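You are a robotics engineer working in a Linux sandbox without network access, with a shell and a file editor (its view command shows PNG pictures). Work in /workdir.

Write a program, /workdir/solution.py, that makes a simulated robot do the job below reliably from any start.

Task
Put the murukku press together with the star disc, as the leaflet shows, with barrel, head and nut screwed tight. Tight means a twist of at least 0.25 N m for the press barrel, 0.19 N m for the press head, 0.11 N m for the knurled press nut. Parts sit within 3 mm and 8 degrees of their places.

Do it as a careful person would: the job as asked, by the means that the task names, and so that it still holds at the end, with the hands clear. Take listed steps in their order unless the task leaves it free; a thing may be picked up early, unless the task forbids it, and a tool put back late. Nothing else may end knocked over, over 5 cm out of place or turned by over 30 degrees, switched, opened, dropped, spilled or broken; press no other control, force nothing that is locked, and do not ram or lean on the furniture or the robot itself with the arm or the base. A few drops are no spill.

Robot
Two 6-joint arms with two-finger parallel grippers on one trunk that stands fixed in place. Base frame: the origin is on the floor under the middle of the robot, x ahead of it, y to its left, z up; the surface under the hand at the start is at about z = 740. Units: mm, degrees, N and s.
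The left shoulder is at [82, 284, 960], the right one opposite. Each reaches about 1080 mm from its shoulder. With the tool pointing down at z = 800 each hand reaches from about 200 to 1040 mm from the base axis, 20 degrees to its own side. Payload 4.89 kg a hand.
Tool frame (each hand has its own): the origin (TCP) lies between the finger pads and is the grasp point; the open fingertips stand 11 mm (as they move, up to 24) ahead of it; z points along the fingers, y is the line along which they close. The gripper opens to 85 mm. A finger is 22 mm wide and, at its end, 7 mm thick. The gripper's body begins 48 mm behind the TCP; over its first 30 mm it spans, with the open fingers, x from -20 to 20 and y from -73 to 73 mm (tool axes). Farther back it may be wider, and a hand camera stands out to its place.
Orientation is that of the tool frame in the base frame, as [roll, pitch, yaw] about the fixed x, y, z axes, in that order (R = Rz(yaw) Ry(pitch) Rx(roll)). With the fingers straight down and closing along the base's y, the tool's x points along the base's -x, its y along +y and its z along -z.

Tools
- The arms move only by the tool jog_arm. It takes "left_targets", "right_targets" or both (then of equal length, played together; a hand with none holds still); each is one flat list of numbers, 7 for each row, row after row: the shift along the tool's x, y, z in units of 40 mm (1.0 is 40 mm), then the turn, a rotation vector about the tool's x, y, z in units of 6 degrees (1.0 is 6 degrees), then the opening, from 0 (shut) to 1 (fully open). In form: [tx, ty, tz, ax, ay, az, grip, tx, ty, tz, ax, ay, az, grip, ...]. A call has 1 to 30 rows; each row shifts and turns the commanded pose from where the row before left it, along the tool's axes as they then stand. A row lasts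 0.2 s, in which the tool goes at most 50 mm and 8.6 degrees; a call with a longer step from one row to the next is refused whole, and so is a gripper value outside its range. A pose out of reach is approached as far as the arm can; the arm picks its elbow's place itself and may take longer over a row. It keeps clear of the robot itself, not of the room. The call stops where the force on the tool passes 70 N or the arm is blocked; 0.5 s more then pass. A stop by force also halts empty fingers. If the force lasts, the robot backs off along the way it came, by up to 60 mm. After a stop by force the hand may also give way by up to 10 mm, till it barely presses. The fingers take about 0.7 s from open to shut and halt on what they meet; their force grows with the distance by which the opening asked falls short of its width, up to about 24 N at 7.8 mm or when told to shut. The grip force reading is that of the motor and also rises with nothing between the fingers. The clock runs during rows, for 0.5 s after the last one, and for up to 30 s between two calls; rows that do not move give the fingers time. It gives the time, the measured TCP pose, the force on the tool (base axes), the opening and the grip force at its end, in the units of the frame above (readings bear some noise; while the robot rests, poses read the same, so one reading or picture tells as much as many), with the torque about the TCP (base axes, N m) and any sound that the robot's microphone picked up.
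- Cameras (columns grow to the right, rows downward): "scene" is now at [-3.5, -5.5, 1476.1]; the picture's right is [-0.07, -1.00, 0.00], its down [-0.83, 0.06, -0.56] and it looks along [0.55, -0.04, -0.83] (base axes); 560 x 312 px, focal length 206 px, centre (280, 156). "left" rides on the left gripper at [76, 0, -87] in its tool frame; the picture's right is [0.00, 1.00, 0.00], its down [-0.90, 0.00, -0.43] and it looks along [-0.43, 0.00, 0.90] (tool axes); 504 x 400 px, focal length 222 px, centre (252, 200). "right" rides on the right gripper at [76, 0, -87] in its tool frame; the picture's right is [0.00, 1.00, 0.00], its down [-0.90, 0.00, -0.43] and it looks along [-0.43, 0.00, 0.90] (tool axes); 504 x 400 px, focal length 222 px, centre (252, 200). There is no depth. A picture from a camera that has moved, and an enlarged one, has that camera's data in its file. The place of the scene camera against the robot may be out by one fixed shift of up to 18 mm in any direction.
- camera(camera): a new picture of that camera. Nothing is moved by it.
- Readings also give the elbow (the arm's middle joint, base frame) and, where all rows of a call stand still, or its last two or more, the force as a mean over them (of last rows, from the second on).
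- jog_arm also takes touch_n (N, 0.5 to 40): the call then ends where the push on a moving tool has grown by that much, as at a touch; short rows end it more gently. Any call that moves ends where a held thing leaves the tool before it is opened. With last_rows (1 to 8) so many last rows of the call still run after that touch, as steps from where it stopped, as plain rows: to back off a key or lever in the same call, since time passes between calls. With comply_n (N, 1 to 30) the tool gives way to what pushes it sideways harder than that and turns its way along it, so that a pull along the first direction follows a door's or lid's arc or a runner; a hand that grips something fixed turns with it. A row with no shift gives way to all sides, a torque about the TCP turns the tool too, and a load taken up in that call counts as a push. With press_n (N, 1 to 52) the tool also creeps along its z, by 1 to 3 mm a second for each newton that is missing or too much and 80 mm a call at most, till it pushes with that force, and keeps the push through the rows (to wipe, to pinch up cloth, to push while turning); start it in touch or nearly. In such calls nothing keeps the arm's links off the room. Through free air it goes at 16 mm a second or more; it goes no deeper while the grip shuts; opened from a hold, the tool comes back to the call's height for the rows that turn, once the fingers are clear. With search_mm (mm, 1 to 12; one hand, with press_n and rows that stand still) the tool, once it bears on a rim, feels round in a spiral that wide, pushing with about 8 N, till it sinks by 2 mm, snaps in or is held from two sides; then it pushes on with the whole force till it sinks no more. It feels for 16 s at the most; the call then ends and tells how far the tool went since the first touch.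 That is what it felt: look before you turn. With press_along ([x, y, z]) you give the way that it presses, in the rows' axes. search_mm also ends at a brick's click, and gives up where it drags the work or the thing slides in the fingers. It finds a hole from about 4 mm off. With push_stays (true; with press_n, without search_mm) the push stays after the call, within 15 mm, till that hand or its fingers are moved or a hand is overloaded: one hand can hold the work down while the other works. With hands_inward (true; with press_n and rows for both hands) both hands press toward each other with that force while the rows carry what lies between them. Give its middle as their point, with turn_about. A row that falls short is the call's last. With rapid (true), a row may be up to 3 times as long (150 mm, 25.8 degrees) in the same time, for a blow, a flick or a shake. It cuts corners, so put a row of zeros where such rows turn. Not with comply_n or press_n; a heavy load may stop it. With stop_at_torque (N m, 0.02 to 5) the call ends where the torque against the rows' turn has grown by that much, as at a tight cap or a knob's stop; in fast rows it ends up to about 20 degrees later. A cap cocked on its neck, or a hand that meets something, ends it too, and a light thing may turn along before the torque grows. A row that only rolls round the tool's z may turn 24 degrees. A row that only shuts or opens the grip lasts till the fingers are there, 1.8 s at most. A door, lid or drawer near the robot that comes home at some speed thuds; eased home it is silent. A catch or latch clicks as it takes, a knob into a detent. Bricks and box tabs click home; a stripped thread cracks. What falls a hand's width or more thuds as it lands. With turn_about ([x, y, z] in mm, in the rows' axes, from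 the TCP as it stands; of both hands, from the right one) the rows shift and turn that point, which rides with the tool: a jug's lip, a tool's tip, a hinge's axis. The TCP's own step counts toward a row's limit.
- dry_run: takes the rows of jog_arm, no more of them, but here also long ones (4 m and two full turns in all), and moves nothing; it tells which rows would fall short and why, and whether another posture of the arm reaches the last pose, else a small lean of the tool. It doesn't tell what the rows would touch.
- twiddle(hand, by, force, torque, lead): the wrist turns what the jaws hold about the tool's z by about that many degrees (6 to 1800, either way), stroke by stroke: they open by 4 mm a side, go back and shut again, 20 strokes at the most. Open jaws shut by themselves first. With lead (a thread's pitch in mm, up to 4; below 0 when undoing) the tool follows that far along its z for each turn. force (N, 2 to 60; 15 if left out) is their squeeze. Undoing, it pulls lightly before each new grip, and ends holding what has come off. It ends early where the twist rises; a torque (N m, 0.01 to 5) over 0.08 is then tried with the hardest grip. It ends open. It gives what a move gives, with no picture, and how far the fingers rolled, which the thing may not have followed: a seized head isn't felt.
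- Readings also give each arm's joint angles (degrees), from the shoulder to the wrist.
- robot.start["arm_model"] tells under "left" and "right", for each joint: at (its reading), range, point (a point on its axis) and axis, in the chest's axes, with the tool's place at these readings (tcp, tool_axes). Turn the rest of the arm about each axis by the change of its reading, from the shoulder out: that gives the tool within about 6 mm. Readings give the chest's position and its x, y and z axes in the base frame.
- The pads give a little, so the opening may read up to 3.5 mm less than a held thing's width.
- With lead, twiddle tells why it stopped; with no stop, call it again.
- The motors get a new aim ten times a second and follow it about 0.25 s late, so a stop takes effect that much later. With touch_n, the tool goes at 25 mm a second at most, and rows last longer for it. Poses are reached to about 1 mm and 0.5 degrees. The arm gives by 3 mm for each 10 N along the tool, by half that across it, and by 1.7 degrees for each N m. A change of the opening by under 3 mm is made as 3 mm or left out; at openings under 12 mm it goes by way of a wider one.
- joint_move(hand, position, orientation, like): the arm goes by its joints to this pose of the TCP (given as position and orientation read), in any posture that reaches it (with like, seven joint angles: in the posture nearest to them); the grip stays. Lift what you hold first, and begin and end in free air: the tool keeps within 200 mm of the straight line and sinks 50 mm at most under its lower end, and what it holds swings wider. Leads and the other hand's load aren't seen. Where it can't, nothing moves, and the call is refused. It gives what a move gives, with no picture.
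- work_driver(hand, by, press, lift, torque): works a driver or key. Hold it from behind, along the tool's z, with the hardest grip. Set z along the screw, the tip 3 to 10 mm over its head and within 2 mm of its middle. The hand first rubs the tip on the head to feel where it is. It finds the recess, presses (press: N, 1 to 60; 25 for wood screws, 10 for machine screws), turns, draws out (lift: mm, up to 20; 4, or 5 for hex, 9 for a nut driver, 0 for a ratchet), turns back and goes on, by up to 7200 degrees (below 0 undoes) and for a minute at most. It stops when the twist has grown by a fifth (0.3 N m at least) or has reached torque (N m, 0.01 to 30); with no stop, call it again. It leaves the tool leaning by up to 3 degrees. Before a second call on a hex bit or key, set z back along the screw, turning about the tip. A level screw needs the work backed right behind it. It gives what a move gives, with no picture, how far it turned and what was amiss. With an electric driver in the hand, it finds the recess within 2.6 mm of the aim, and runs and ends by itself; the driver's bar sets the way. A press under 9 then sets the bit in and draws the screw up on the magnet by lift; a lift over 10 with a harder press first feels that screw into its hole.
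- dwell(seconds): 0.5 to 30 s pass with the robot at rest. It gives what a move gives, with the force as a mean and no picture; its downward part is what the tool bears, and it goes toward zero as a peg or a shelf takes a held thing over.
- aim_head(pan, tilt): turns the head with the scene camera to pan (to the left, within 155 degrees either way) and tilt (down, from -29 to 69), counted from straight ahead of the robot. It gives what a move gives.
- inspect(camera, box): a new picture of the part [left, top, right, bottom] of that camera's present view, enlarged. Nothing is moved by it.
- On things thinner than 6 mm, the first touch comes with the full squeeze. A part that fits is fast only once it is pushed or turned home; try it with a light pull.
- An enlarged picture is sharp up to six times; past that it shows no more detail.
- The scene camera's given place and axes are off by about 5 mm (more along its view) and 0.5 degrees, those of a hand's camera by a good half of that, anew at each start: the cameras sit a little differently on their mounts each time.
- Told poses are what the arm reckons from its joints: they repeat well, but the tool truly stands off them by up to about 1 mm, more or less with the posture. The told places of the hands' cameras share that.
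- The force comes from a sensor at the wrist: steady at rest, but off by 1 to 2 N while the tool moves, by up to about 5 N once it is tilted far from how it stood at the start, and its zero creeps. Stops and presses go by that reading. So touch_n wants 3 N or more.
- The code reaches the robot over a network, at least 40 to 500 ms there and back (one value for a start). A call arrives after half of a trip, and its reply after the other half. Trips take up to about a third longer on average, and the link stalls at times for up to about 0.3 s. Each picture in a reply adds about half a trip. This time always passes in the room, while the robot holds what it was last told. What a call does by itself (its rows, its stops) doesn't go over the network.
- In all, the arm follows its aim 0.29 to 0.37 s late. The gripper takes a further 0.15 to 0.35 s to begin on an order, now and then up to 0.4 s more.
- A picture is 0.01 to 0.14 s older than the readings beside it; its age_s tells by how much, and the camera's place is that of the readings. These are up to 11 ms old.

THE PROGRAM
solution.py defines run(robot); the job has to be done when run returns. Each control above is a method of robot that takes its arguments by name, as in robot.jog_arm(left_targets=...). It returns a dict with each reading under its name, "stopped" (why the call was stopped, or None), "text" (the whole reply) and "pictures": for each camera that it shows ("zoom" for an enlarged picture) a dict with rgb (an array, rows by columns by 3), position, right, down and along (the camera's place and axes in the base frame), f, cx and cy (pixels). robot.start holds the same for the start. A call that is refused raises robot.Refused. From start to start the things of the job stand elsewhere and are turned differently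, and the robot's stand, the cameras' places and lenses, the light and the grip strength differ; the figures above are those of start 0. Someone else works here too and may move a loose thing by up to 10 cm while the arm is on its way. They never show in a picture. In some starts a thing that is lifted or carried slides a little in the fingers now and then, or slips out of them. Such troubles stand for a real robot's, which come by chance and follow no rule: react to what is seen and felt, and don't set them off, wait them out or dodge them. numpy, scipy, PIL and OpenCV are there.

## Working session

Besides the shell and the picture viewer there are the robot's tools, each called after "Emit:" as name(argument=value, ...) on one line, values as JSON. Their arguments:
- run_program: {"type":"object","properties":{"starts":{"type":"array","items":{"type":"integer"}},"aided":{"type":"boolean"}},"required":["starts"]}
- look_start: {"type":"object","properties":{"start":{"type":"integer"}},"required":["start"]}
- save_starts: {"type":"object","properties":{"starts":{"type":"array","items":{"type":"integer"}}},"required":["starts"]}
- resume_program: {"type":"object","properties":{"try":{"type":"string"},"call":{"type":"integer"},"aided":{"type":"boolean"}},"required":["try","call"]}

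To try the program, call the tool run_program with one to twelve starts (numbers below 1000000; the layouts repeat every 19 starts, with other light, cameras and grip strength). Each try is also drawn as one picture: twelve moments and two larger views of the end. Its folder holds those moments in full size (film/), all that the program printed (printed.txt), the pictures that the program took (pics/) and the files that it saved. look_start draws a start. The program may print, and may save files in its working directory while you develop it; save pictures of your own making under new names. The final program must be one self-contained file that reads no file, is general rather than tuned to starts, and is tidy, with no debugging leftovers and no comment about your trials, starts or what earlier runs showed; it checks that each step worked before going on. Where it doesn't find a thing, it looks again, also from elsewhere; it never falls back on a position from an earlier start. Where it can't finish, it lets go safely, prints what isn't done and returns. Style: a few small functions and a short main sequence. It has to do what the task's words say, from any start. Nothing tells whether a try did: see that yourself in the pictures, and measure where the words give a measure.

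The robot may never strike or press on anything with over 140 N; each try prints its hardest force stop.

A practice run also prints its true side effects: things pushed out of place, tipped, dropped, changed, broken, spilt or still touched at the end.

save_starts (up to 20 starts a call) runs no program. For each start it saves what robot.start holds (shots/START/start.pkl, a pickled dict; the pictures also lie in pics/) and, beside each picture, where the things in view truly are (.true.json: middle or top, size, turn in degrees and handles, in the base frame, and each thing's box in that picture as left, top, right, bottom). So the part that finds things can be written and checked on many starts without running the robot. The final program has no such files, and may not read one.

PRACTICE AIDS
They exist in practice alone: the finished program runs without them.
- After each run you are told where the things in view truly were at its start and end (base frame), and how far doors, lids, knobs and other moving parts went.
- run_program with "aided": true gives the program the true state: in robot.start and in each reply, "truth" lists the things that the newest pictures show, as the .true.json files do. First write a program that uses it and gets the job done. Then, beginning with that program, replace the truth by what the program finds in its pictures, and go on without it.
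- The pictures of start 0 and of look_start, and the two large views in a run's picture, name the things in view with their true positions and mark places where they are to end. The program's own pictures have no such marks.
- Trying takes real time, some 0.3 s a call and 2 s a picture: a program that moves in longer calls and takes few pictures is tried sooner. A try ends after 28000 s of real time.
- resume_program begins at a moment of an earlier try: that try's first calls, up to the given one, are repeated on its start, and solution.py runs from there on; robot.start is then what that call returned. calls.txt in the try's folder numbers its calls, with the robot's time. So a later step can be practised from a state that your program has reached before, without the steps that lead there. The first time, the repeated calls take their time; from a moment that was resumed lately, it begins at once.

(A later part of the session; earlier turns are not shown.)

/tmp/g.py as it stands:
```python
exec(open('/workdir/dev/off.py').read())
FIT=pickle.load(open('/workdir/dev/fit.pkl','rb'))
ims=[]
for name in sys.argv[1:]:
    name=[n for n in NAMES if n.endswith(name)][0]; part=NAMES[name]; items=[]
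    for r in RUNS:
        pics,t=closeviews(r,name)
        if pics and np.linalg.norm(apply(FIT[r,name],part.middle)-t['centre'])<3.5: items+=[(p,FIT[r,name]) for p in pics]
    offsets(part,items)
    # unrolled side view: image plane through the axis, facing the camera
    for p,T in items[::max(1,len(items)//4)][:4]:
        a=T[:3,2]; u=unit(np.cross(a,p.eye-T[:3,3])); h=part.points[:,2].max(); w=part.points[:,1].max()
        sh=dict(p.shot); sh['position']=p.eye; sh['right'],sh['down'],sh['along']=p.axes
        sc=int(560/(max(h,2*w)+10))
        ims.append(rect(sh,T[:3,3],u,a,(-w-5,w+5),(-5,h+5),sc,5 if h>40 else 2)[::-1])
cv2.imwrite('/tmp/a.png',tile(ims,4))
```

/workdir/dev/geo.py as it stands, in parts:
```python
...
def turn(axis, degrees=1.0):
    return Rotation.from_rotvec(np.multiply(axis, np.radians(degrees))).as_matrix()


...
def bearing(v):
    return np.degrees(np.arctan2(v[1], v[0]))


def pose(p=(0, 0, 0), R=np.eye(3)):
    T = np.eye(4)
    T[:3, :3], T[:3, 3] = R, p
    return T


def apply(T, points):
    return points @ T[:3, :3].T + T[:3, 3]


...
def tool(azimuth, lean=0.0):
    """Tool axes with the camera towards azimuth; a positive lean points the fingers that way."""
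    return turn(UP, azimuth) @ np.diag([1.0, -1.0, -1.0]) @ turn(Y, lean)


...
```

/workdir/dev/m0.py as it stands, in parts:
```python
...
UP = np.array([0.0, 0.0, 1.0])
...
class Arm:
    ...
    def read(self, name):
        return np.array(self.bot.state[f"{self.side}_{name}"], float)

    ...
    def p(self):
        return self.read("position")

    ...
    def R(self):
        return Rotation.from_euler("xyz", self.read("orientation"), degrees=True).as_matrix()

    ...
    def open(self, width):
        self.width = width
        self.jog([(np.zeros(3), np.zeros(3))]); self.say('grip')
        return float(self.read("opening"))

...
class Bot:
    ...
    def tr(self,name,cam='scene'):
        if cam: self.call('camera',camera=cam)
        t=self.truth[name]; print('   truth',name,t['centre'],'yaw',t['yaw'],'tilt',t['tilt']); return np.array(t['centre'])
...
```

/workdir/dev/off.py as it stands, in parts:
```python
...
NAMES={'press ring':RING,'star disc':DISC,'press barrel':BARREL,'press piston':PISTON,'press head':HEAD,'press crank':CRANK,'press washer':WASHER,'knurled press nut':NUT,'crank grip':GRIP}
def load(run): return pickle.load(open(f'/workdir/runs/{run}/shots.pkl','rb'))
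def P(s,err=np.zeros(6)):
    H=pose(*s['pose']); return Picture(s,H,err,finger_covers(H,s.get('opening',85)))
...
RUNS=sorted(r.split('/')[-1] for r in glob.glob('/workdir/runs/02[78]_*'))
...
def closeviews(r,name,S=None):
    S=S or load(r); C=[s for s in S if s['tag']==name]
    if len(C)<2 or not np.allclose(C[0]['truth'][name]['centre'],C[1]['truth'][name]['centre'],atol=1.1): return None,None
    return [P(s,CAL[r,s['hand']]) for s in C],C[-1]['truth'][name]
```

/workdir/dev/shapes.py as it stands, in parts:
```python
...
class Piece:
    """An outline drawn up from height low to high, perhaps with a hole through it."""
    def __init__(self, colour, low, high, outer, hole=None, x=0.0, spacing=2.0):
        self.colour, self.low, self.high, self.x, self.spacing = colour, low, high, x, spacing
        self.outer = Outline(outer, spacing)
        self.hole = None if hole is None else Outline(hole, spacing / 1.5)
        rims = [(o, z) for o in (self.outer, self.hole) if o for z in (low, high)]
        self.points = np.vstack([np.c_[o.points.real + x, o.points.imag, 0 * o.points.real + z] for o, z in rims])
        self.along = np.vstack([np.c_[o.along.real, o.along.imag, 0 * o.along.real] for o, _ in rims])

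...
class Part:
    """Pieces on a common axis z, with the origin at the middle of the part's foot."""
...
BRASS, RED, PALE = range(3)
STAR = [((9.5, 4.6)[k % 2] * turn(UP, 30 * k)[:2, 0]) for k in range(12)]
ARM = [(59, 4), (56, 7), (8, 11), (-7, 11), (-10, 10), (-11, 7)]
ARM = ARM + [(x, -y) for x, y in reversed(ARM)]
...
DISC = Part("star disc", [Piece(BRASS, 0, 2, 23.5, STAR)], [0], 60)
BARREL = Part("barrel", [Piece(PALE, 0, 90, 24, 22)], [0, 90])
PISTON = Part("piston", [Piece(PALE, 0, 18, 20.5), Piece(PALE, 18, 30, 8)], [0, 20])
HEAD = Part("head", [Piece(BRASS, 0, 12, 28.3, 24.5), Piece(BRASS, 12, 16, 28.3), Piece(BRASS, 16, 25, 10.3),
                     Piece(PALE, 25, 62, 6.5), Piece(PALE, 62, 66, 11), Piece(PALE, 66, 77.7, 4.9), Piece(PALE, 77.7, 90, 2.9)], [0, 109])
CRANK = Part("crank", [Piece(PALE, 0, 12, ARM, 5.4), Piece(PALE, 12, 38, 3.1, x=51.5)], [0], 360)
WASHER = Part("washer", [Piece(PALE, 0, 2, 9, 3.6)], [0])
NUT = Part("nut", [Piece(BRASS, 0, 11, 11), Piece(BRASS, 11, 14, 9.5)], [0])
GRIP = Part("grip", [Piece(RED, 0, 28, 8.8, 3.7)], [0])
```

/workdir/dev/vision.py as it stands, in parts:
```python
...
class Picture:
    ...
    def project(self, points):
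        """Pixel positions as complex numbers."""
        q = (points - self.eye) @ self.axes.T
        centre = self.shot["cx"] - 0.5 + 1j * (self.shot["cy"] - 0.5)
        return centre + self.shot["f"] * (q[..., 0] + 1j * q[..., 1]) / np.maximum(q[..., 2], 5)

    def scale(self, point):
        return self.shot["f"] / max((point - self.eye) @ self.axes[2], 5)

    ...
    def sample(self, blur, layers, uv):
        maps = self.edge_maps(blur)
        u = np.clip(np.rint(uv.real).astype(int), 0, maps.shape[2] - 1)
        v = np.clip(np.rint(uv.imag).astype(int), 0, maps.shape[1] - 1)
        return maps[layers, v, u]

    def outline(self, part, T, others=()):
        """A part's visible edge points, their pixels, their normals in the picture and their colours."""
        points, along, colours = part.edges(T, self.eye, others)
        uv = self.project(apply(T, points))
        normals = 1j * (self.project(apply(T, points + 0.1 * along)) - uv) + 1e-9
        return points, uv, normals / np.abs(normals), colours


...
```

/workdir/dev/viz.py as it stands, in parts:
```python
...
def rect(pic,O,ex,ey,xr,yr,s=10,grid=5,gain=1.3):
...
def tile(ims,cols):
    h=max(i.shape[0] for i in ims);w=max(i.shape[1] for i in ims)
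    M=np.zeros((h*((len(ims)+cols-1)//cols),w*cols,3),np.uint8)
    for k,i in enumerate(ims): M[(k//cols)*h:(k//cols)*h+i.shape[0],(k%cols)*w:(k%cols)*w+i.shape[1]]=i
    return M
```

View /tmp/b.png

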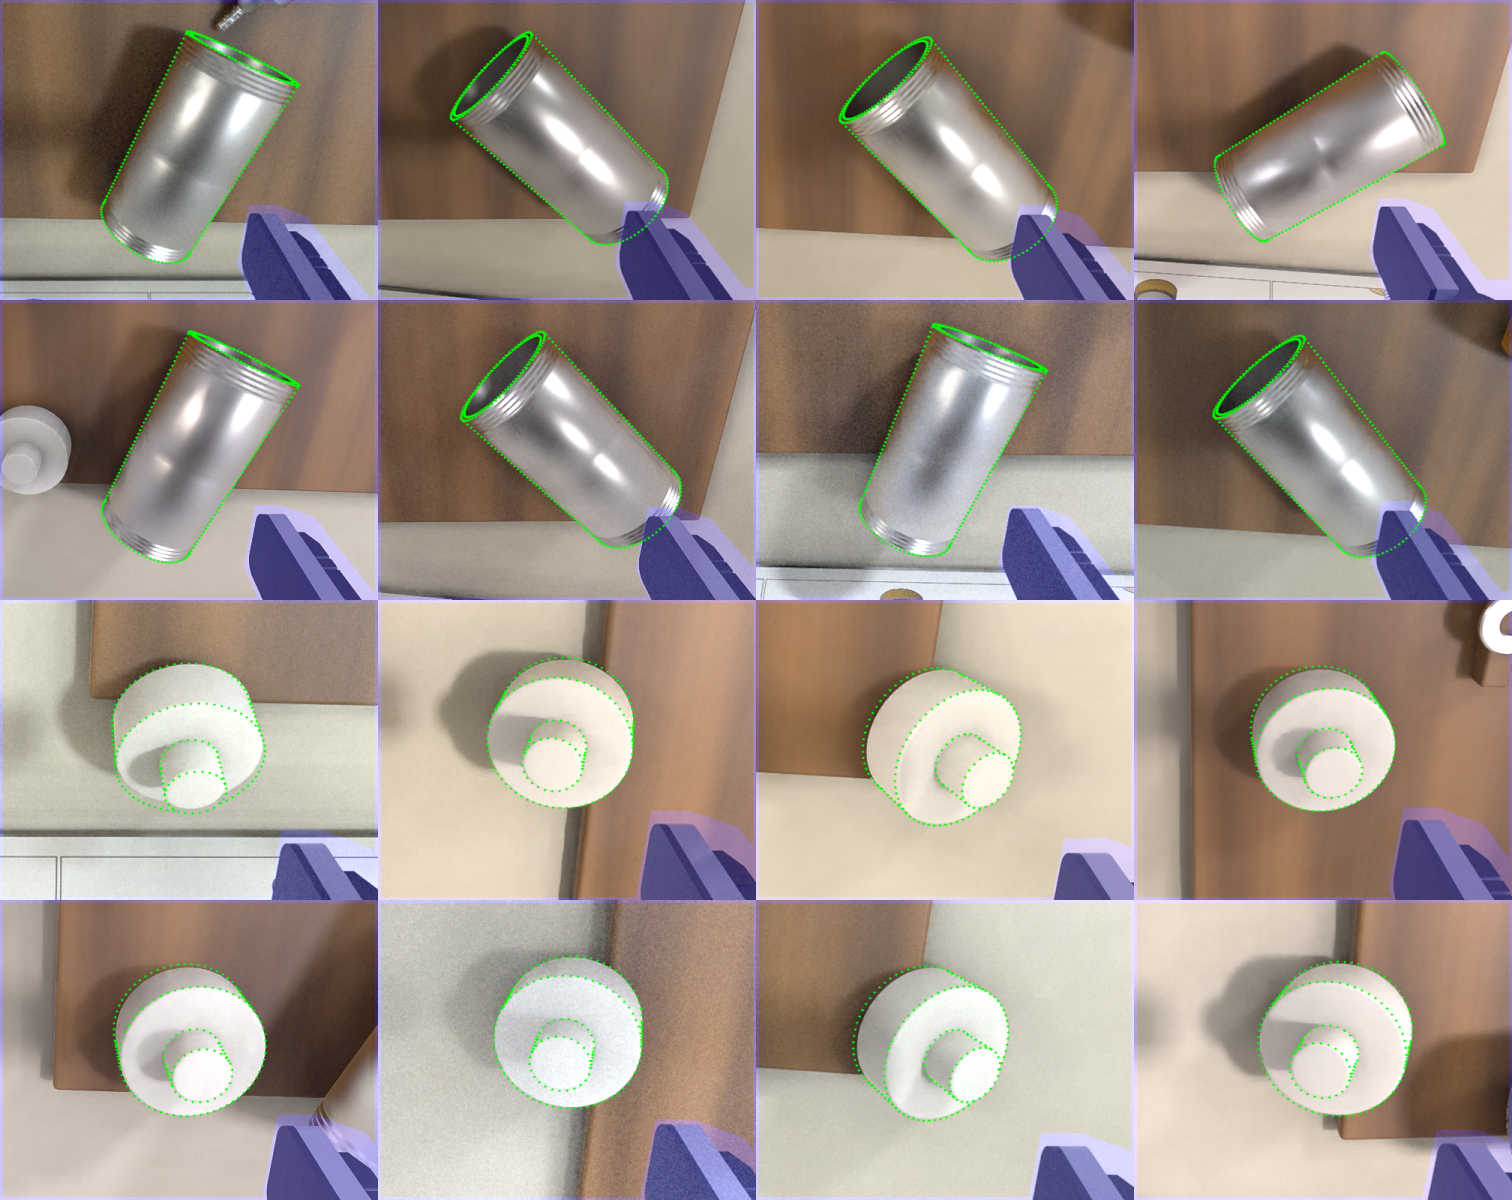

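```bash
cd /workdir && sed -i 's/Piece(PALE, 0, 18, 20.5)/Piece(PALE, 1, 18, 20.4)/; s/Piece(PALE, 0, 90, 24, 22)/Piece(PALE, 0, 90, 23.8, 22.2)/' dev/shapes.py
for n in crank nut grip washer disc; do python3 /tmp/f.py $n | awk '{printf "%s %s/%s %s %s %s %s %s %s; ", substr($1,6),$(NF>14?6:5),$(NF>14?8:7),$(NF-7),$(NF-6),$(NF-5),$(NF-4),$(NF-2),$(NF-1)} END{print ""}'; cp /tmp/a.png /tmp/$n.png; done; python3 - <<'E'
import cv2,numpy as np
cv2.imwrite('/tmp/b.png',np.vstack([cv2.imread('/tmp/%s.png'%n)[:300] for n in 'crank nut grip washer disc'.split()]))
E
python3 /tmp/g.py nut grip washer
```

```text
2 fit/[-1.35 [-1.35 0.23 -0.5 ] 2.1 0; 3 0.41/0.61 0.61 [0.19 0.53 0.69] 0.7 0; 9 fit/[ 0.56 -0.52 1.1 ] 10.2 11; 19 fit/[ [ 1.56 -0.35 0.52] 0.8 0; 20 0.39/0.61 0.61 [-0.79 -0.81 0.72] 2.0 0; 22 fit/[ [ 1.11 -1.48 0.16] 1.1 0; 26 fit/[ [ 1.57 -0.54 0.11] 0.4 0; 28 fit/[ 0.88 -0.88 1.4 ] 6.1 11; 30 0.31/0.52 0.52 [-1.45 -0.59 -0.12] 10.1 13; 31 fit/[-0.1 [-0.1 -0.31 0.7 ] 0.5 0; 32 0.37/0.57 0.57 [-0.09 0.03 0.05] 2.1 0; 33 0.46/0.59 0.59 [-0.48 0.3 0.51] 1.9 0; 35 0.32/0.56 0.56 [-0.26 -0.24 -0.72] 8.1 10; 
2 0.41/0.30 0.30 [-0.88 0.17 -1.41] 2.4 0; 3 0.35/0.28 0.28 [-0.49 -0.53 -2.16] 2.2 0; 9 0.38/0.35 [ 0.59 -0.57 -1.73] 3.6 0; 19 0.40/0.29 [ 0.67 0.25 -2.37] 1.8 0; 20 0.38/0.25 [ 0.33 -1.09 -1.64] 1.9 0; 22 0.37/0.31 [ 1.02 -1.02 -2.39] 1.2 0; 26 0.38/0.33 [ 1.05 -0.72 -1.99] 0.5 0; 28 0.43/0.35 [ 0.18 -0.54 -1.97] 0.9 0; 30 0.46/0.33 [ 0.23 1.74 -2.24] 1.1 0; 31 0.35/0.30 [ 0.84 -0.76 -1.73] 0.8 0; 32 0.43/0.34 [ 0.42 -0.22 -1.81] 1.9 0; 33 0.41/0.34 [ 0.83 -0.46 -2.12] 4.1 0; 35 0.44/0.32 0.32 [-0.11 -0.36 -2.25] 1.7 0; 
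2 0.59/0.51 0.51 [-0.1 0.4 -0.34] 0.6 0; 3 fit/[ [ 0.32 0.06 -0.25] 0.6 0; 9 0.53/0.44 0.44 [0.06 0.01 0.23] 0.6 0; 19 fit/[ 0.54 -0.53 -0. ] 0.4 0; 20 fit/[ [ 0.12 -0.68 -0.45] 0.6 0; 22 fit/[ [ 0.57 -0.74 -0.83] 0.9 0; 26 fit/[ [ 0.6 -0.63 -0.23] 0.4 0; 28 0.45/0.41 0.41 [-0.48 0.09 -0.13] 0.5 0; 30 0.66/0.64 0.64 [-0.42 1.06 0.61] 0.7 0; 31 fit/[ [ 0.3 -0.66 0.34] 1.0 0; 32 fit/[-0.27 [-0.27 0.51 0.4 ] 0.7 0; 33 fit/[ [ 0.42 -0.55 -0.17] 0.6 0; 35 0.50/0.62 0.62 [-0.47 -0.71 -0.47] 0.5 0; 
2 fit/[ [ 0.06 -0.51 -0.42] 0.9 0; 3 fit/[ [ 0.53 0.17 -0.34] 0.4 0; 9 fit/[ [ 0.99 -0.42 0.67] 0.7 0; 19 0.58/0.63 0.63 [-0.16 -0.22 0.38] 0.8 0; 20 fit/[ [ 0.57 0.09 -0.62] 0.5 0; 22 0.54/0.62 0.62 [-0.12 0.26 -0.06] 0.8 0; 26 0.61/0.62 0.62 [-1.63 0.14 0.24] 2.1 0; 28 fit/[ [ 0.49 -0.25 -0.28] 0.7 0; 30 fit/[ [ 0.1 -0.23 0.42] 0.1 0; 31 fit/[ [ 0.23 0.66 -0.08] 0.0 0; 32 0.53/0.62 0.62 [-0.03 -0.52 0.38] 1.0 0; 33 fit/[ [ 0.52 -0.58 0.06] 4.0 0; 35 fit/[-0.26 [-0.26 -0.18 0.4 ] 2.8 0; 
2 0.60/0.62 0.62 [-0.17 -0.23 0.25] 0.9 0; 3 0.60/0.61 0.61 [0.09 0.15 0.55] 0.6 0; 9 fit/[ [ 0.76 -0.25 0.68] 0.6 0; 19 0.60/0.59 0.59 [-0.27 -0.22 0.38] 0.7 0; 20 0.60/0.59 0.59 [0.03 0.31 0.19] 0.5 0; 22 0.57/0.60 0.60 [-0.74 0.07 0.54] 0.6 0; 26 0.61/0.59 0.59 [-1.49 -0.06 -0.09] 1.3 0; 28 0.57/0.63 0.63 [-0.37 -0. 0.92] 0.5 0; 30 0.55/0.61 0.61 [-0.56 0.36 0.91] 0.3 0; 31 0.52/0.61 0.61 [-0.68 0.5 0.81] 0.2 0; 32 0.55/0.57 0.57 [-0.21 -0.45 0.24] 0.9 0; 33 fit/[ [ 0.01 -0.32 0.51] 0.6 0; 35 0.57/0.60 0.60 [-0.47 -0.24 0.09] 0.5 0; 
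   nut (0, 'out', 'hi') 773 support 0.56 dr,dz [-0.09 -0.01]
   nut (0, 'out', 'lo') 474 support 0.38 dr,dz [-0.09  0.38]
   nut (0, 'out', 'side') 260 support 0.51 dr,dz [-0.14 -0.  ]
   nut (1, 'out', 'hi') 754 support 0.32 dr,dz [ 0.03 -0.35]
   nut (1, 'out', 'lo') 415 support 0.18 dr,dz [ 0.39 -0.29]
   nut (1, 'out', 'side') 52 support 0.19 dr,dz [0.44 0.  ]
   grip (0, 'in', 'hi') 442 support 0.73 dr,dz [-0.18 -0.01]
   grip (0, 'out', 'hi') 702 support 0.72 dr,dz [ 0.02 -0.03]
   grip (0, 'out', 'lo') 382 support 0.51 dr,dz [0.14 0.48]
   grip (0, 'out', 'side') 728 support 0.49 dr,dz [0.07 0.  ]
   washer (0, 'in', 'hi') 416 support 0.76 dr,dz [ 0.   -0.08]
   washer (0, 'in', 'lo') 224 support 0.52 dr,dz [-0.12  1.04]
   washer (0, 'out', 'hi') 728 support 0.81 dr,dz [-0.   -0.01]
   washer (0, 'out', 'lo') 413 support 0.64 dr,dz [-0.04  1.14]
   washer (0, 'out', 'side') 52 support 0.83 dr,dz [ 0.04 -0.  ]
```

View /tmp/b.png

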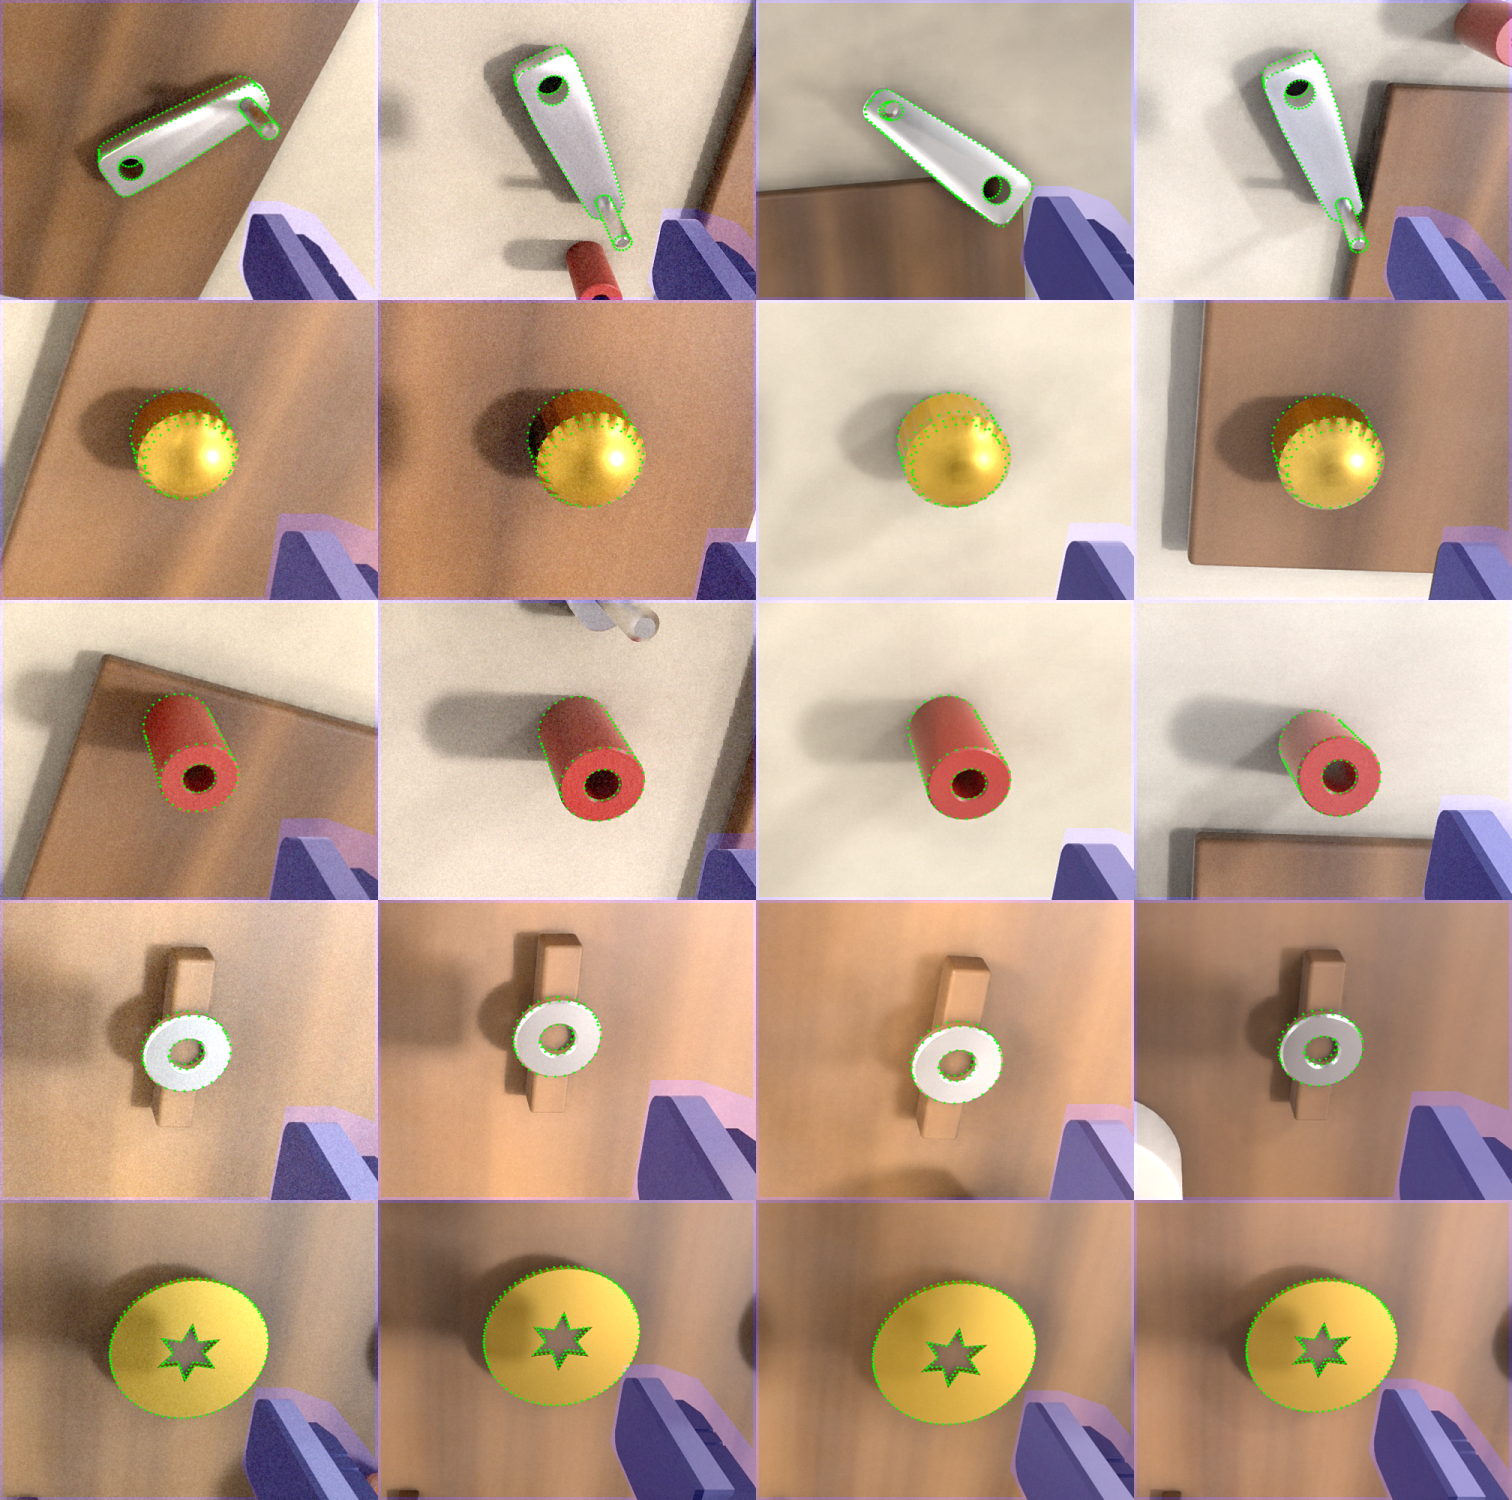

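```bash
cd /workdir && python3 /tmp/g.py crank; python3 - <<'E'
exec(open('/workdir/dev/off.py').read())
FIT=pickle.load(open('/workdir/dev/fit.pkl','rb'))
ims=[]
def sh(p):
    s=dict(p.shot); s['position']=p.eye; s['right'],s['down'],s['along']=p.axes; return s
for r in ('028_start19','028_start32'):
    pics,t=closeviews(r,'press crank'); T=FIT[r,'press crank']
    ims.append(rect(sh(pics[0]),apply(T,UP*12),T[:3,0],-T[:3,1],(-16,64),(-16,16),9,5))
for run in ('024_start0','023_start0'):
    for s in load(run)[-3:]: ims.append(cv2.resize(np.ascontiguousarray(s['rgb'][...,::-1]),None,fx=.72,fy=.72))
top=np.hstack(ims[:2]); bot=tile(ims[2:],4)
M=np.zeros((top.shape[0]+bot.shape[0],max(top.shape[1],bot.shape[1]),3),np.uint8); M[:top.shape[0],:top.shape[1]]=top; M[top.shape[0]:,:bot.shape[1]]=bot
cv2.imwrite('/tmp/a.png',M)
E
```

```text
   crank (0, 'in', 'hi') 650 support 0.77 dr,dz [-0.22  0.26]
   crank (0, 'in', 'lo') 246 support 0.50 dr,dz [-0.07 -0.42]
   crank (0, 'out', 'hi') 2110 support 0.73 dr,dz [ 0.12 -0.06]
   crank (0, 'out', 'lo') 972 support 0.60 dr,dz [-0.02 -0.  ]
   crank (0, 'out', 'side') 312 support 0.61 dr,dz [0.06 0.  ]
   crank (1, 'out', 'hi') 410 support 0.33 dr,dz [-0.12 -0.22]
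   crank (1, 'out', 'lo') 262 support 0.47 dr,dz [-0.14  0.03]
   crank (1, 'out', 'side') 674 support 0.50 dr,dz [-0.09  0.  ]
```

View /tmp/a.png

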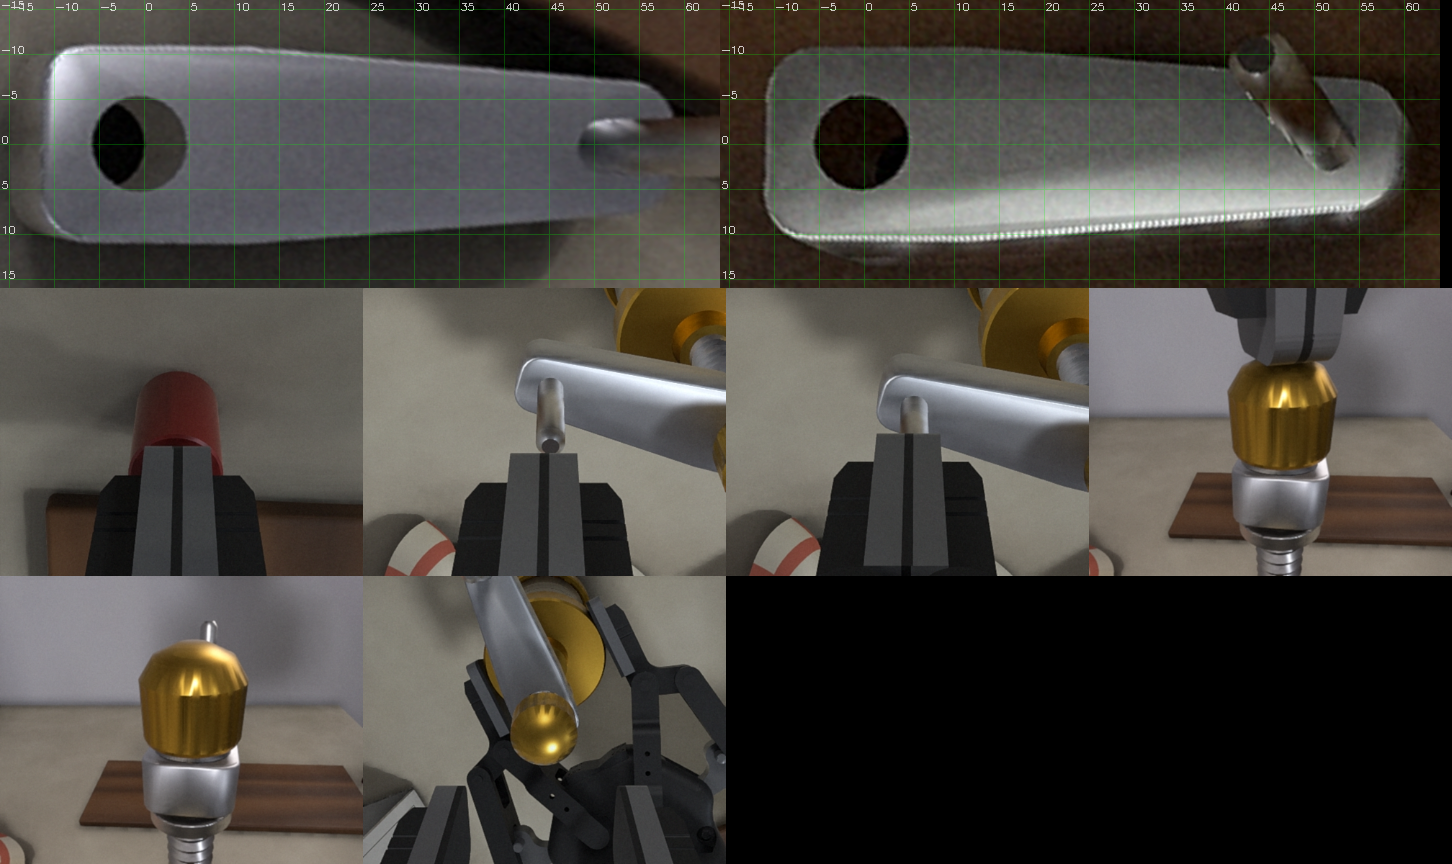

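```bash
cd /workdir && python3 - <<'E'
s=open('/workdir/dev/shapes.py').read()
s=s.replace("for z in (low, high)]","for z in {low, high}]")
s=s.replace("ARM = [(59, 4), (56, 7), (8, 11), (-7, 11), (-10, 10), (-11, 7)]","ARM = [(59.6, 2.5), (58, 5.6), (55.3, 6.8), (12, 10.8), (-6.5, 10.8), (-9.7, 9.5), (-10.8, 6.5)]")
s=s.replace("Piece(PALE, 0, 12, ARM, 5.4), Piece(PALE, 12, 38, 3.1, x=51.5)","Piece(PALE, 0, 12, ARM, 5.25), Piece(PALE, 12, 37.7, 3, x=51.7)")
s=s.replace("Piece(PALE, 0, 2, 9, 3.6)","Piece(PALE, 1.7, 1.7, 9, 3.6, spacing=1.5)").replace("Piece(BRASS, 0, 11, 11), Piece(BRASS, 11, 14, 9.5)","Piece(BRASS, 0.4, 11, 10.9), Piece(BRASS, 16, 16, 8.4)").replace("Piece(RED, 0, 28, 8.8, 3.7)","Piece(RED, 0.4, 28, 8.8, 3.5)")
open('/workdir/dev/shapes.py','w').write(s)
E
for n in nut washer crank; do python3 /tmp/f.py $n | cut -c1-90 | head -5; done; python3 /tmp/g.py nut washer crank; python3 - <<'E'
exec(open('/workdir/dev/off.py').read())
ims=[]
for r in ('028_start19','028_start28','028_start33','028_start35'):
    S=load(r); s=S[0]; t=S[-1]['truth']['murukku press leaflet']; c=np.array(t['centre']); Rz=turn(UP,t['yaw']+90)
    O=c+Rz@[-96.5,0,-133]
    ims.append(rect(s,O,Rz@-Y,Rz@np.array([-np.sin(np.radians(28)),0,-np.cos(np.radians(28))]),(-250,250),(-340,60),1.4,50,1))
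cv2.imwrite('/tmp/a.png',tile(ims,2))
E
```

```text
start2 knurled press nut sweep 0.44 fit 0.34 [-0.95  0.14 -0.08] tilt 1.8 0 0.7s
start3 knurled press nut sweep 0.38 fit 0.32 [-0.56 -0.53 -0.87] tilt 1.8 0 0.7s
start9 knurled press nut sweep 0.40 fit 0.40 [ 0.41 -0.63 -0.32] tilt 0.6 0 0.7s
start19 knurled press nut sweep 0.44 fit 0.34 [ 0.67  0.25 -1.03] tilt 1.0 0 0.7s
start20 knurled press nut sweep 0.39 fit 0.29 [ 0.24 -1.01 -0.26] tilt 1.0 0 0.7s
start2 press washer sweep 0.48 fit 0.72 [-0.03 -0.46  0.55] tilt 0.3 0 0.7s
start3 press washer sweep 0.54 fit 0.73 [0.55 0.18 0.53] tilt 0.3 0 0.7s
start9 press washer sweep 0.47 fit 0.76 [ 1.   -0.42  1.62] tilt 0.7 0 0.7s
start19 press washer sweep 0.47 fit 0.74 [-0.17 -0.17  1.21] tilt 0.6 0 0.7s
start20 press washer sweep 0.56 fit 0.74 [0.59 0.11 0.27] tilt 0.4 0 0.7s
start2 press crank sweep 0.43 fit 0.52 [-1.69  0.51 -0.81] tilt 3.9 0 0.8s
start3 press crank sweep 0.39 fit 0.62 [0.4  0.7  0.72] tilt 0.3 0 0.8s
start9 press crank sweep 0.35 fit 0.66 [ 0.38 -0.73  1.06] tilt 10.2 11 0.8s
start19 press crank sweep 0.34 fit 0.61 [ 1.69 -0.24  0.44] tilt 0.9 0 0.8s
start20 press crank sweep 0.41 fit 0.62 [-0.68 -0.89  0.81] tilt 1.4 0 0.8s
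   nut (0, 'out', 'hi') 718 support 0.56 dr,dz [-0.03  0.  ]
   nut (0, 'out', 'lo') 476 support 0.42 dr,dz [-0.06  0.16]
   nut (0, 'out', 'side') 260 support 0.54 dr,dz [-0.08 -0.  ]
   nut (1, 'out', 'lo') 676 support 0.31 dr,dz [ 0.01 -0.39]
   washer (0, 'in', 'lo') 572 support 0.77 dr,dz [-0.02  0.04]
   washer (0, 'out', 'lo') 962 support 0.82 dr,dz [-0.01  0.09]
   crank (0, 'in', 'hi') 624 support 0.82 dr,dz [-0.12  0.14]
   crank (0, 'in', 'lo') 228 support 0.56 dr,dz [ 0.09 -0.61]
   crank (0, 'out', 'hi') 2112 support 0.72 dr,dz [ 0.18 -0.09]
   crank (0, 'out', 'lo') 958 support 0.60 dr,dz [ 0.04 -0.03]
   crank (0, 'out', 'side') 312 support 0.63 dr,dz [0.21 0.  ]
   crank (1, 'out', 'hi') 410 support 0.35 dr,dz [-0.08 -0.23]
   crank (1, 'out', 'lo') 263 support 0.49 dr,dz [-0.12 -0.07]
   crank (1, 'out', 'side') 623 support 0.52 dr,dz [-0.06  0.  ]
```

View /tmp/a.png

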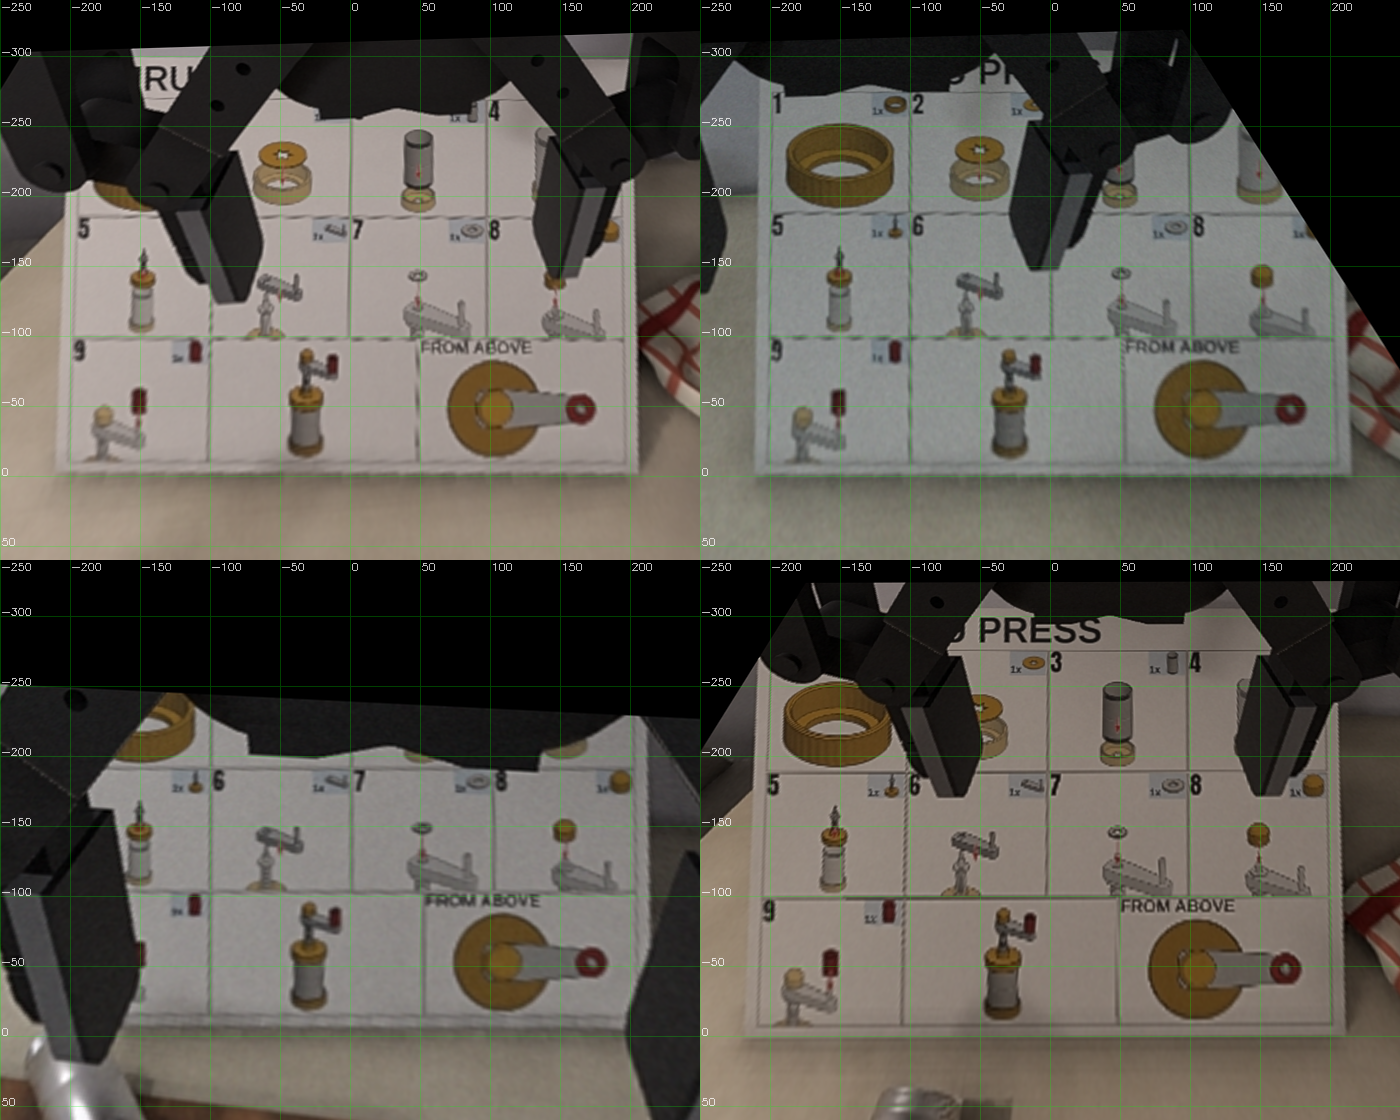

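```bash
cd /workdir && cat >> dev/shapes.py <<'E'
SHEET = [(-155, -210), (155, -210), (155, 210), (-155, 210)]
LEAFLET = Part("leaflet", [Piece(PALE, 0, 0, SHEET, spacing=8)], [-59])
E
cat > dev/search.py <<'E'

def rests(part, slant, fineness):
    """The ways a part may lie at this slant, with its middle over the origin and its lowest point at height 0."""
    first, last = (-16, 17) if part is LEAFLET else (0, 360 if slant % 180 else part.period)
    for yaw in np.arange(first, last + 0.1, 80 * fineness / part.size / (np.sin(np.radians(abs(slant))) if slant % 180 else 1)):
        T = pose(R=turn(UP, yaw) @ turn(Y, slant)) @ pose(-part.middle)
        yield pose(-UP * apply(T, part.points)[:, 2].min()) @ T


def sweep(part, rest, pictures, places, step):
    """How well the pictures bear out the part, lying so, at each of these neighbouring places."""
    match, seen, centre = 0, 0, places.mean(0)
    for picture in pictures:
        points, _, normals, colours = picture.outline(part, pose(centre) @ rest)
        some = np.linspace(0, len(points) - 1, 70).astype(int)
        uv = picture.project(apply(rest, points[some])[:, None] + places)
        blur = np.clip(0.55 * step * picture.scale(centre), 1, 4)
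        match = match + (picture.sample(blur, colours[some, None], uv) / normals[some, None] ** 2).real.mean(0)
        seen = seen + picture.sample(blur, -1, uv).real.mean(0)
    return match / (np.maximum(seen, 0.8) + 0.15)


def search(part, pictures, centres, half, step, floors):
    """Likely poses of a resting part within half of one of the centres, the likeliest first."""
    ticks, found = np.arange(-half, half + 0.1, step), []
    lies = [rest for slant in part.slants for rest in rests(part, slant, step)]
    for centre in centres:
        places = box(centre[0] + ticks, centre[1] + ticks, floors)
        views = [p for p in pictures if p.sample(1, -1, p.project(places)).real.mean() > 0.25]
        for rest in lies if views else []:
            scores = sweep(part, rest, views, places, step)
            found.append((scores.max(), pose(places[scores.argmax()]) @ rest))
    return sorted(found, key=lambda item: -item[0])
E
cat > /tmp/o.py <<'E'
exec(open('/workdir/dev/off.py').read())
ims=[]
for r in RUNS:
    S=load(r); t=S[-1]['truth']['murukku press leaflet']; c=np.array(t['centre'])+turn(UP,t['yaw']+90)@[-96.5+80,0,0]
    pics=[P(s) for s in S[1:3]]; t0=time.time()
    F=search(LEAFLET,pics,box(range(700,1100,100),range(0,400,100),[0]),50,5,[740])
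    T=F[0][1]; alt=[s for s,U in F if np.linalg.norm(U[:3,3]-T[:3,3])>25][0]
    T2,s=fit(LEAFLET,T,pics,[5,5,.1,.1,.1,2],reach=5)
    print(r,'%.2f alt %.2f'%(F[0][0],alt),T[:3,3]-c,T2[:3,3]-c,'%.2f'%s,'%.1f'%(bearing(T2[:3,1])-180-t['yaw']),'%.1fs'%(time.time()-t0))
E
python3 /tmp/o.py
```

```text
027_start2 0.24 alt 0.24 [  -1.5  -128.     -0.14] [   0.97 -127.99   -0.14] 0.64 -0.1 1.0s
027_start3 0.31 alt 0.24 [ 0.34  1.7  -0.14] [-0.64  3.46 -0.14] 0.64 -0.0 1.1s
027_start9 0.35 alt 0.26 [ 0.44  7.56 -0.14] [ 1.53  5.81 -0.14] 0.65 0.5 0.9s
028_start19 0.46 alt 0.34 [ 2.44  1.56 -0.14] [ 2.12  2.3  -0.13] 0.72 -0.1 0.7s
028_start20 0.40 alt 0.18 [ 0.46  6.15 -0.14] [ 0.99  4.38 -0.14] 0.71 0.2 0.8s
028_start22 0.40 alt 0.28 [ 0.34  6.7  -0.14] [-0.57  6.49 -0.14] 0.70 0.1 0.8s
028_start26 0.40 alt 0.32 [-2.5  -3.29 -0.14] [-1.44 -4.72 -0.14] 0.71 -0.2 0.8s
028_start28 0.35 alt 0.30 [ 0.44  7.56 -0.14] [ 0.83  2.01 -0.14] 0.71 -0.1 0.8s
028_start30 0.35 alt 0.29 [ -0.52 -17.86  -0.14] [ -0.55 -19.11  -0.14] 0.58 -0.6 0.8s
028_start31 0.33 alt 0.32 [ -1.51 -75.58  -0.14] [ -1.13 -75.13  -0.14] 0.50 0.2 0.7s
028_start32 0.35 alt 0.32 [  7.46 -27.85  -0.14] [  6.71 -25.14  -0.14] 0.61 -0.5 0.8s
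028_start33 0.08 alt 0.08 [-304.66 -227.7    -0.14] [-304.35 -226.51   -0.14] 0.17 -20.8 0.9s
028_start35 0.44 alt 0.33 [-0.5  11.   -0.14] [-0.15  9.1  -0.13] 0.69 0.2 0.8s
```

```bash
cd /workdir && cat >> dev/off.py <<'E'
LAY=pickle.load(open('/workdir/dev/layouts.pkl','rb'))
def true_leaflet(t):
    c=np.array(t['centre'])+turn(UP,t['yaw']+90)@[-96.5+80,0,0]
    return pose(c,turn(UP,t['yaw']+90)@turn(Y,-59))
def fake(p,R,w):
    A=R@np.array([[0,1,0],[-.9025,0,-.4306],[-.4306,0,.9025]]).T
    s=dict(position=p+R@[76,0,-87],right=A[:,0],down=A[:,1],along=A[:,2],f=222,cx=252,cy=200,rgb=np.zeros((400,504,3),np.uint8),pose=(p,R),opening=w)
    return P(s)
E
cat > /tmp/l.py <<'E'
exec(open('/workdir/dev/off.py').read())
for p,le,w in (((600,170,1030),-28,85),((600,170,1030),-28,0),((520,170,1000),-35,0),((520,170,1000),-35,85),((520,170,960),-45,85),((450,170,1000),-35,85)):
    pic=fake(np.array(p,float),tool(180,le),w); out=[]
    for T in LAY.values():
        if 'murukku press leaflet' not in T: continue
        L=true_leaflet(T['murukku press leaflet']); pts,uv,n,c=pic.outline(LEAFLET,L); fr=pic.sample(1,-1,uv).real
        out.append([fr[m].mean() for m in (pts[:,0]<-154.9,pts[:,1]>209.9,pts[:,1]<-209.9,pts[:,0]>154.9)])
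    print(p,le,w,np.min(out,0),np.mean(out,0))
E
python3 /tmp/l.py
cat > /tmp/o.py <<'E'
exec(open('/workdir/dev/off.py').read())
R_={}
for r in RUNS[3:]:
    S=load(r); O=[s for s in S if s['tag']=='over']; tr=dict(S[-1]['truth']); tr.update(O[-1]['truth'])
    L=true_leaflet(tr['murukku press leaflet']); t0=time.time()
    pics=[P(s) for s in O]
    for p in pics: p.covers.append(apply(L,LEAFLET.points))
    line=''
    for name in ('press head','press barrel','press ring','star disc','press piston','press crank','crank grip','knurled press nut','press washer'):
        part=NAMES[name]; t0=time.time(); step=np.clip(part.size/8,2,6)
        ys=(-500,-400,-300,-200) if part in (CRANK,NUT,GRIP) else (-200,-100,0,100) if part is RING else (0,100,200,300,400)
        F=search(part,pics,box(range(220,900,100),ys,[0]),50,step,[757] if part in (DISC,WASHER) else [744])
        c=np.array(tr[name]['centre']); d=np.array([np.linalg.norm(apply(T,part.middle)-c) for s,T in F]); sc=np.array([s for s,T in F])
        g=d<14; good=sc[g].max() if g.any() else 0; bad=sc[d>30].max(); 
        line+=' %s %.2f/%.2f%s'%(part.name[:4],good,bad,'!' if bad>good else '')
        R_.setdefault(name,[]).append(time.time()-t0)
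        if bad>good: line+='(%d,%d)'%tuple(apply(F[0][1],part.middle)[:2])
    print(r[4:],line,flush=True)
print({k:round(np.mean(v),1) for k,v in R_.items()})
E
python3 /tmp/o.py
```

```text
(600, 170, 1030) -28 85 [1.   0.33 0.46 0.  ] [1.   0.78 0.73 0.55]
(600, 170, 1030) -28 0 [1.   0.62 0.46 0.  ] [1.   0.88 0.83 0.03]
(520, 170, 1000) -35 0 [1.   0.56 0.46 0.  ] [1.   0.78 0.75 0.  ]
(520, 170, 1000) -35 85 [1.   0.28 0.51 0.56] [1.   0.66 0.67 0.78]
(520, 170, 960) -45 85 [1.   0.41 0.51 0.54] [1.   0.7  0.69 0.77]
(450, 170, 1000) -35 85 [1.   0.38 0.41 0.62] [1.   0.54 0.66 0.87]
start19  head 0.19/0.25!(518,-44) barr 0.25/0.47!(230,146) ring 0.35/0.03 star 0.34/0.13 pist 0.61/0.37 cran 0.33/0.30 grip 0.34/0.07 nut 0.47/0.06 wash 0.40/0.26
start20  head 0.27/0.23 barr 0.29/0.40!(588,150) ring 0.46/0.05 star 0.35/0.27 pist 0.52/0.36 cran 0.47/0.32 grip 0.45/0.10 nut 0.41/0.06 wash 0.62/0.31
start22  head 0.00/0.26!(182,122) barr 0.44/0.52!(624,122) ring 0.51/0.08 star 0.35/0.09 pist 0.35/0.33 cran 0.26/0.32!(555,-350) grip 0.53/0.10 nut 0.41/0.04 wash 0.38/0.22
start26  head 0.35/0.32 barr 0.00/0.47!(624,122) ring 0.44/0.04 star 0.34/0.26 pist 0.35/0.38!(338,321) cran 0.29/0.35!(565,-274) grip 0.50/0.09 nut 0.46/0.06 wash 0.53/0.25
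start28  head 0.32/0.23 barr 0.26/0.38!(612,192) ring 0.53/0.29 star 0.40/0.12 pist 0.44/0.36 cran 0.28/0.35!(545,-324) grip 0.43/0.12 nut 0.43/0.18 wash 0.39/0.29
start30  head 0.30/0.23 barr 0.26/0.42!(406,380) ring 0.34/0.04 star 0.29/0.25 pist 0.42/0.32 cran 0.32/0.37!(200,-379) grip 0.50/0.16 nut 0.42/0.05 wash 0.64/0.28
start31  head 0.32/0.30 barr 0.31/0.43!(224,146) ring 0.46/0.04 star 0.30/0.20 pist 0.49/0.33 cran 0.41/0.29 grip 0.39/0.10 nut 0.45/0.06 wash 0.29/0.31!(624,124)
start32  head 0.26/0.19 barr 0.25/0.39!(424,292) ring 0.45/0.13 star 0.32/0.16 pist 0.42/0.40 cran 0.47/0.32 grip 0.47/0.19 nut 0.42/0.04 wash 0.67/0.33
start33  head 0.31/0.24 barr 0.31/0.43!(194,180) ring 0.43/0.03 star 0.30/0.22 pist 0.44/0.41 cran 0.41/0.34 grip 0.39/0.04 nut 0.41/0.04 wash 0.52/0.30
start35  head 0.33/0.26 barr 0.22/0.45!(342,198) ring 0.42/0.07 star 0.32/0.29 pist 0.33/0.36!(345,375) cran 0.39/0.33 grip 0.46/0.08 nut 0.56/0.07 wash 0.72/0.29
{'press head': np.float64(6.6), 'press barrel': np.float64(2.9), 'press ring': np.float64(1.2), 'star disc': np.float64(1.8), 'press piston': np.float64(2.8), 'press crank': np.float64(3.5), 'crank grip': np.float64(0.5), 'knurled press nut': np.float64(0.5), 'press washer': np.float64(0.5)}
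```

```bash
cd /workdir && cat > /tmp/v.py <<'E'
exec(open('/workdir/dev/off.py').read())
ims=[]
for r,k in (('028_start19',1),('028_start26',1),('028_start30',1),('028_start35',3),('028_start22',6),('028_start26',6)):
    O=[s for s in load(r) if s['tag']=='over']; s=O[k]
    rgb=cv2.GaussianBlur(s['rgb'].astype(np.float32),(0,0),1.5); l=np.log(rgb+5); c=l[...,2]-l[...,0]
    ims+= [np.ascontiguousarray(s['rgb'][...,::-1]), cv2.applyColorMap(np.clip((c+.8)/1.1*255,0,255).astype(np.uint8),cv2.COLORMAP_TURBO)]
cv2.imwrite('/tmp/a.png',cv2.resize(tile(ims,4),None,fx=.75,fy=.75,interpolation=cv2.INTER_AREA))
E
python3 /tmp/v.py
```

```text
(no output)
```

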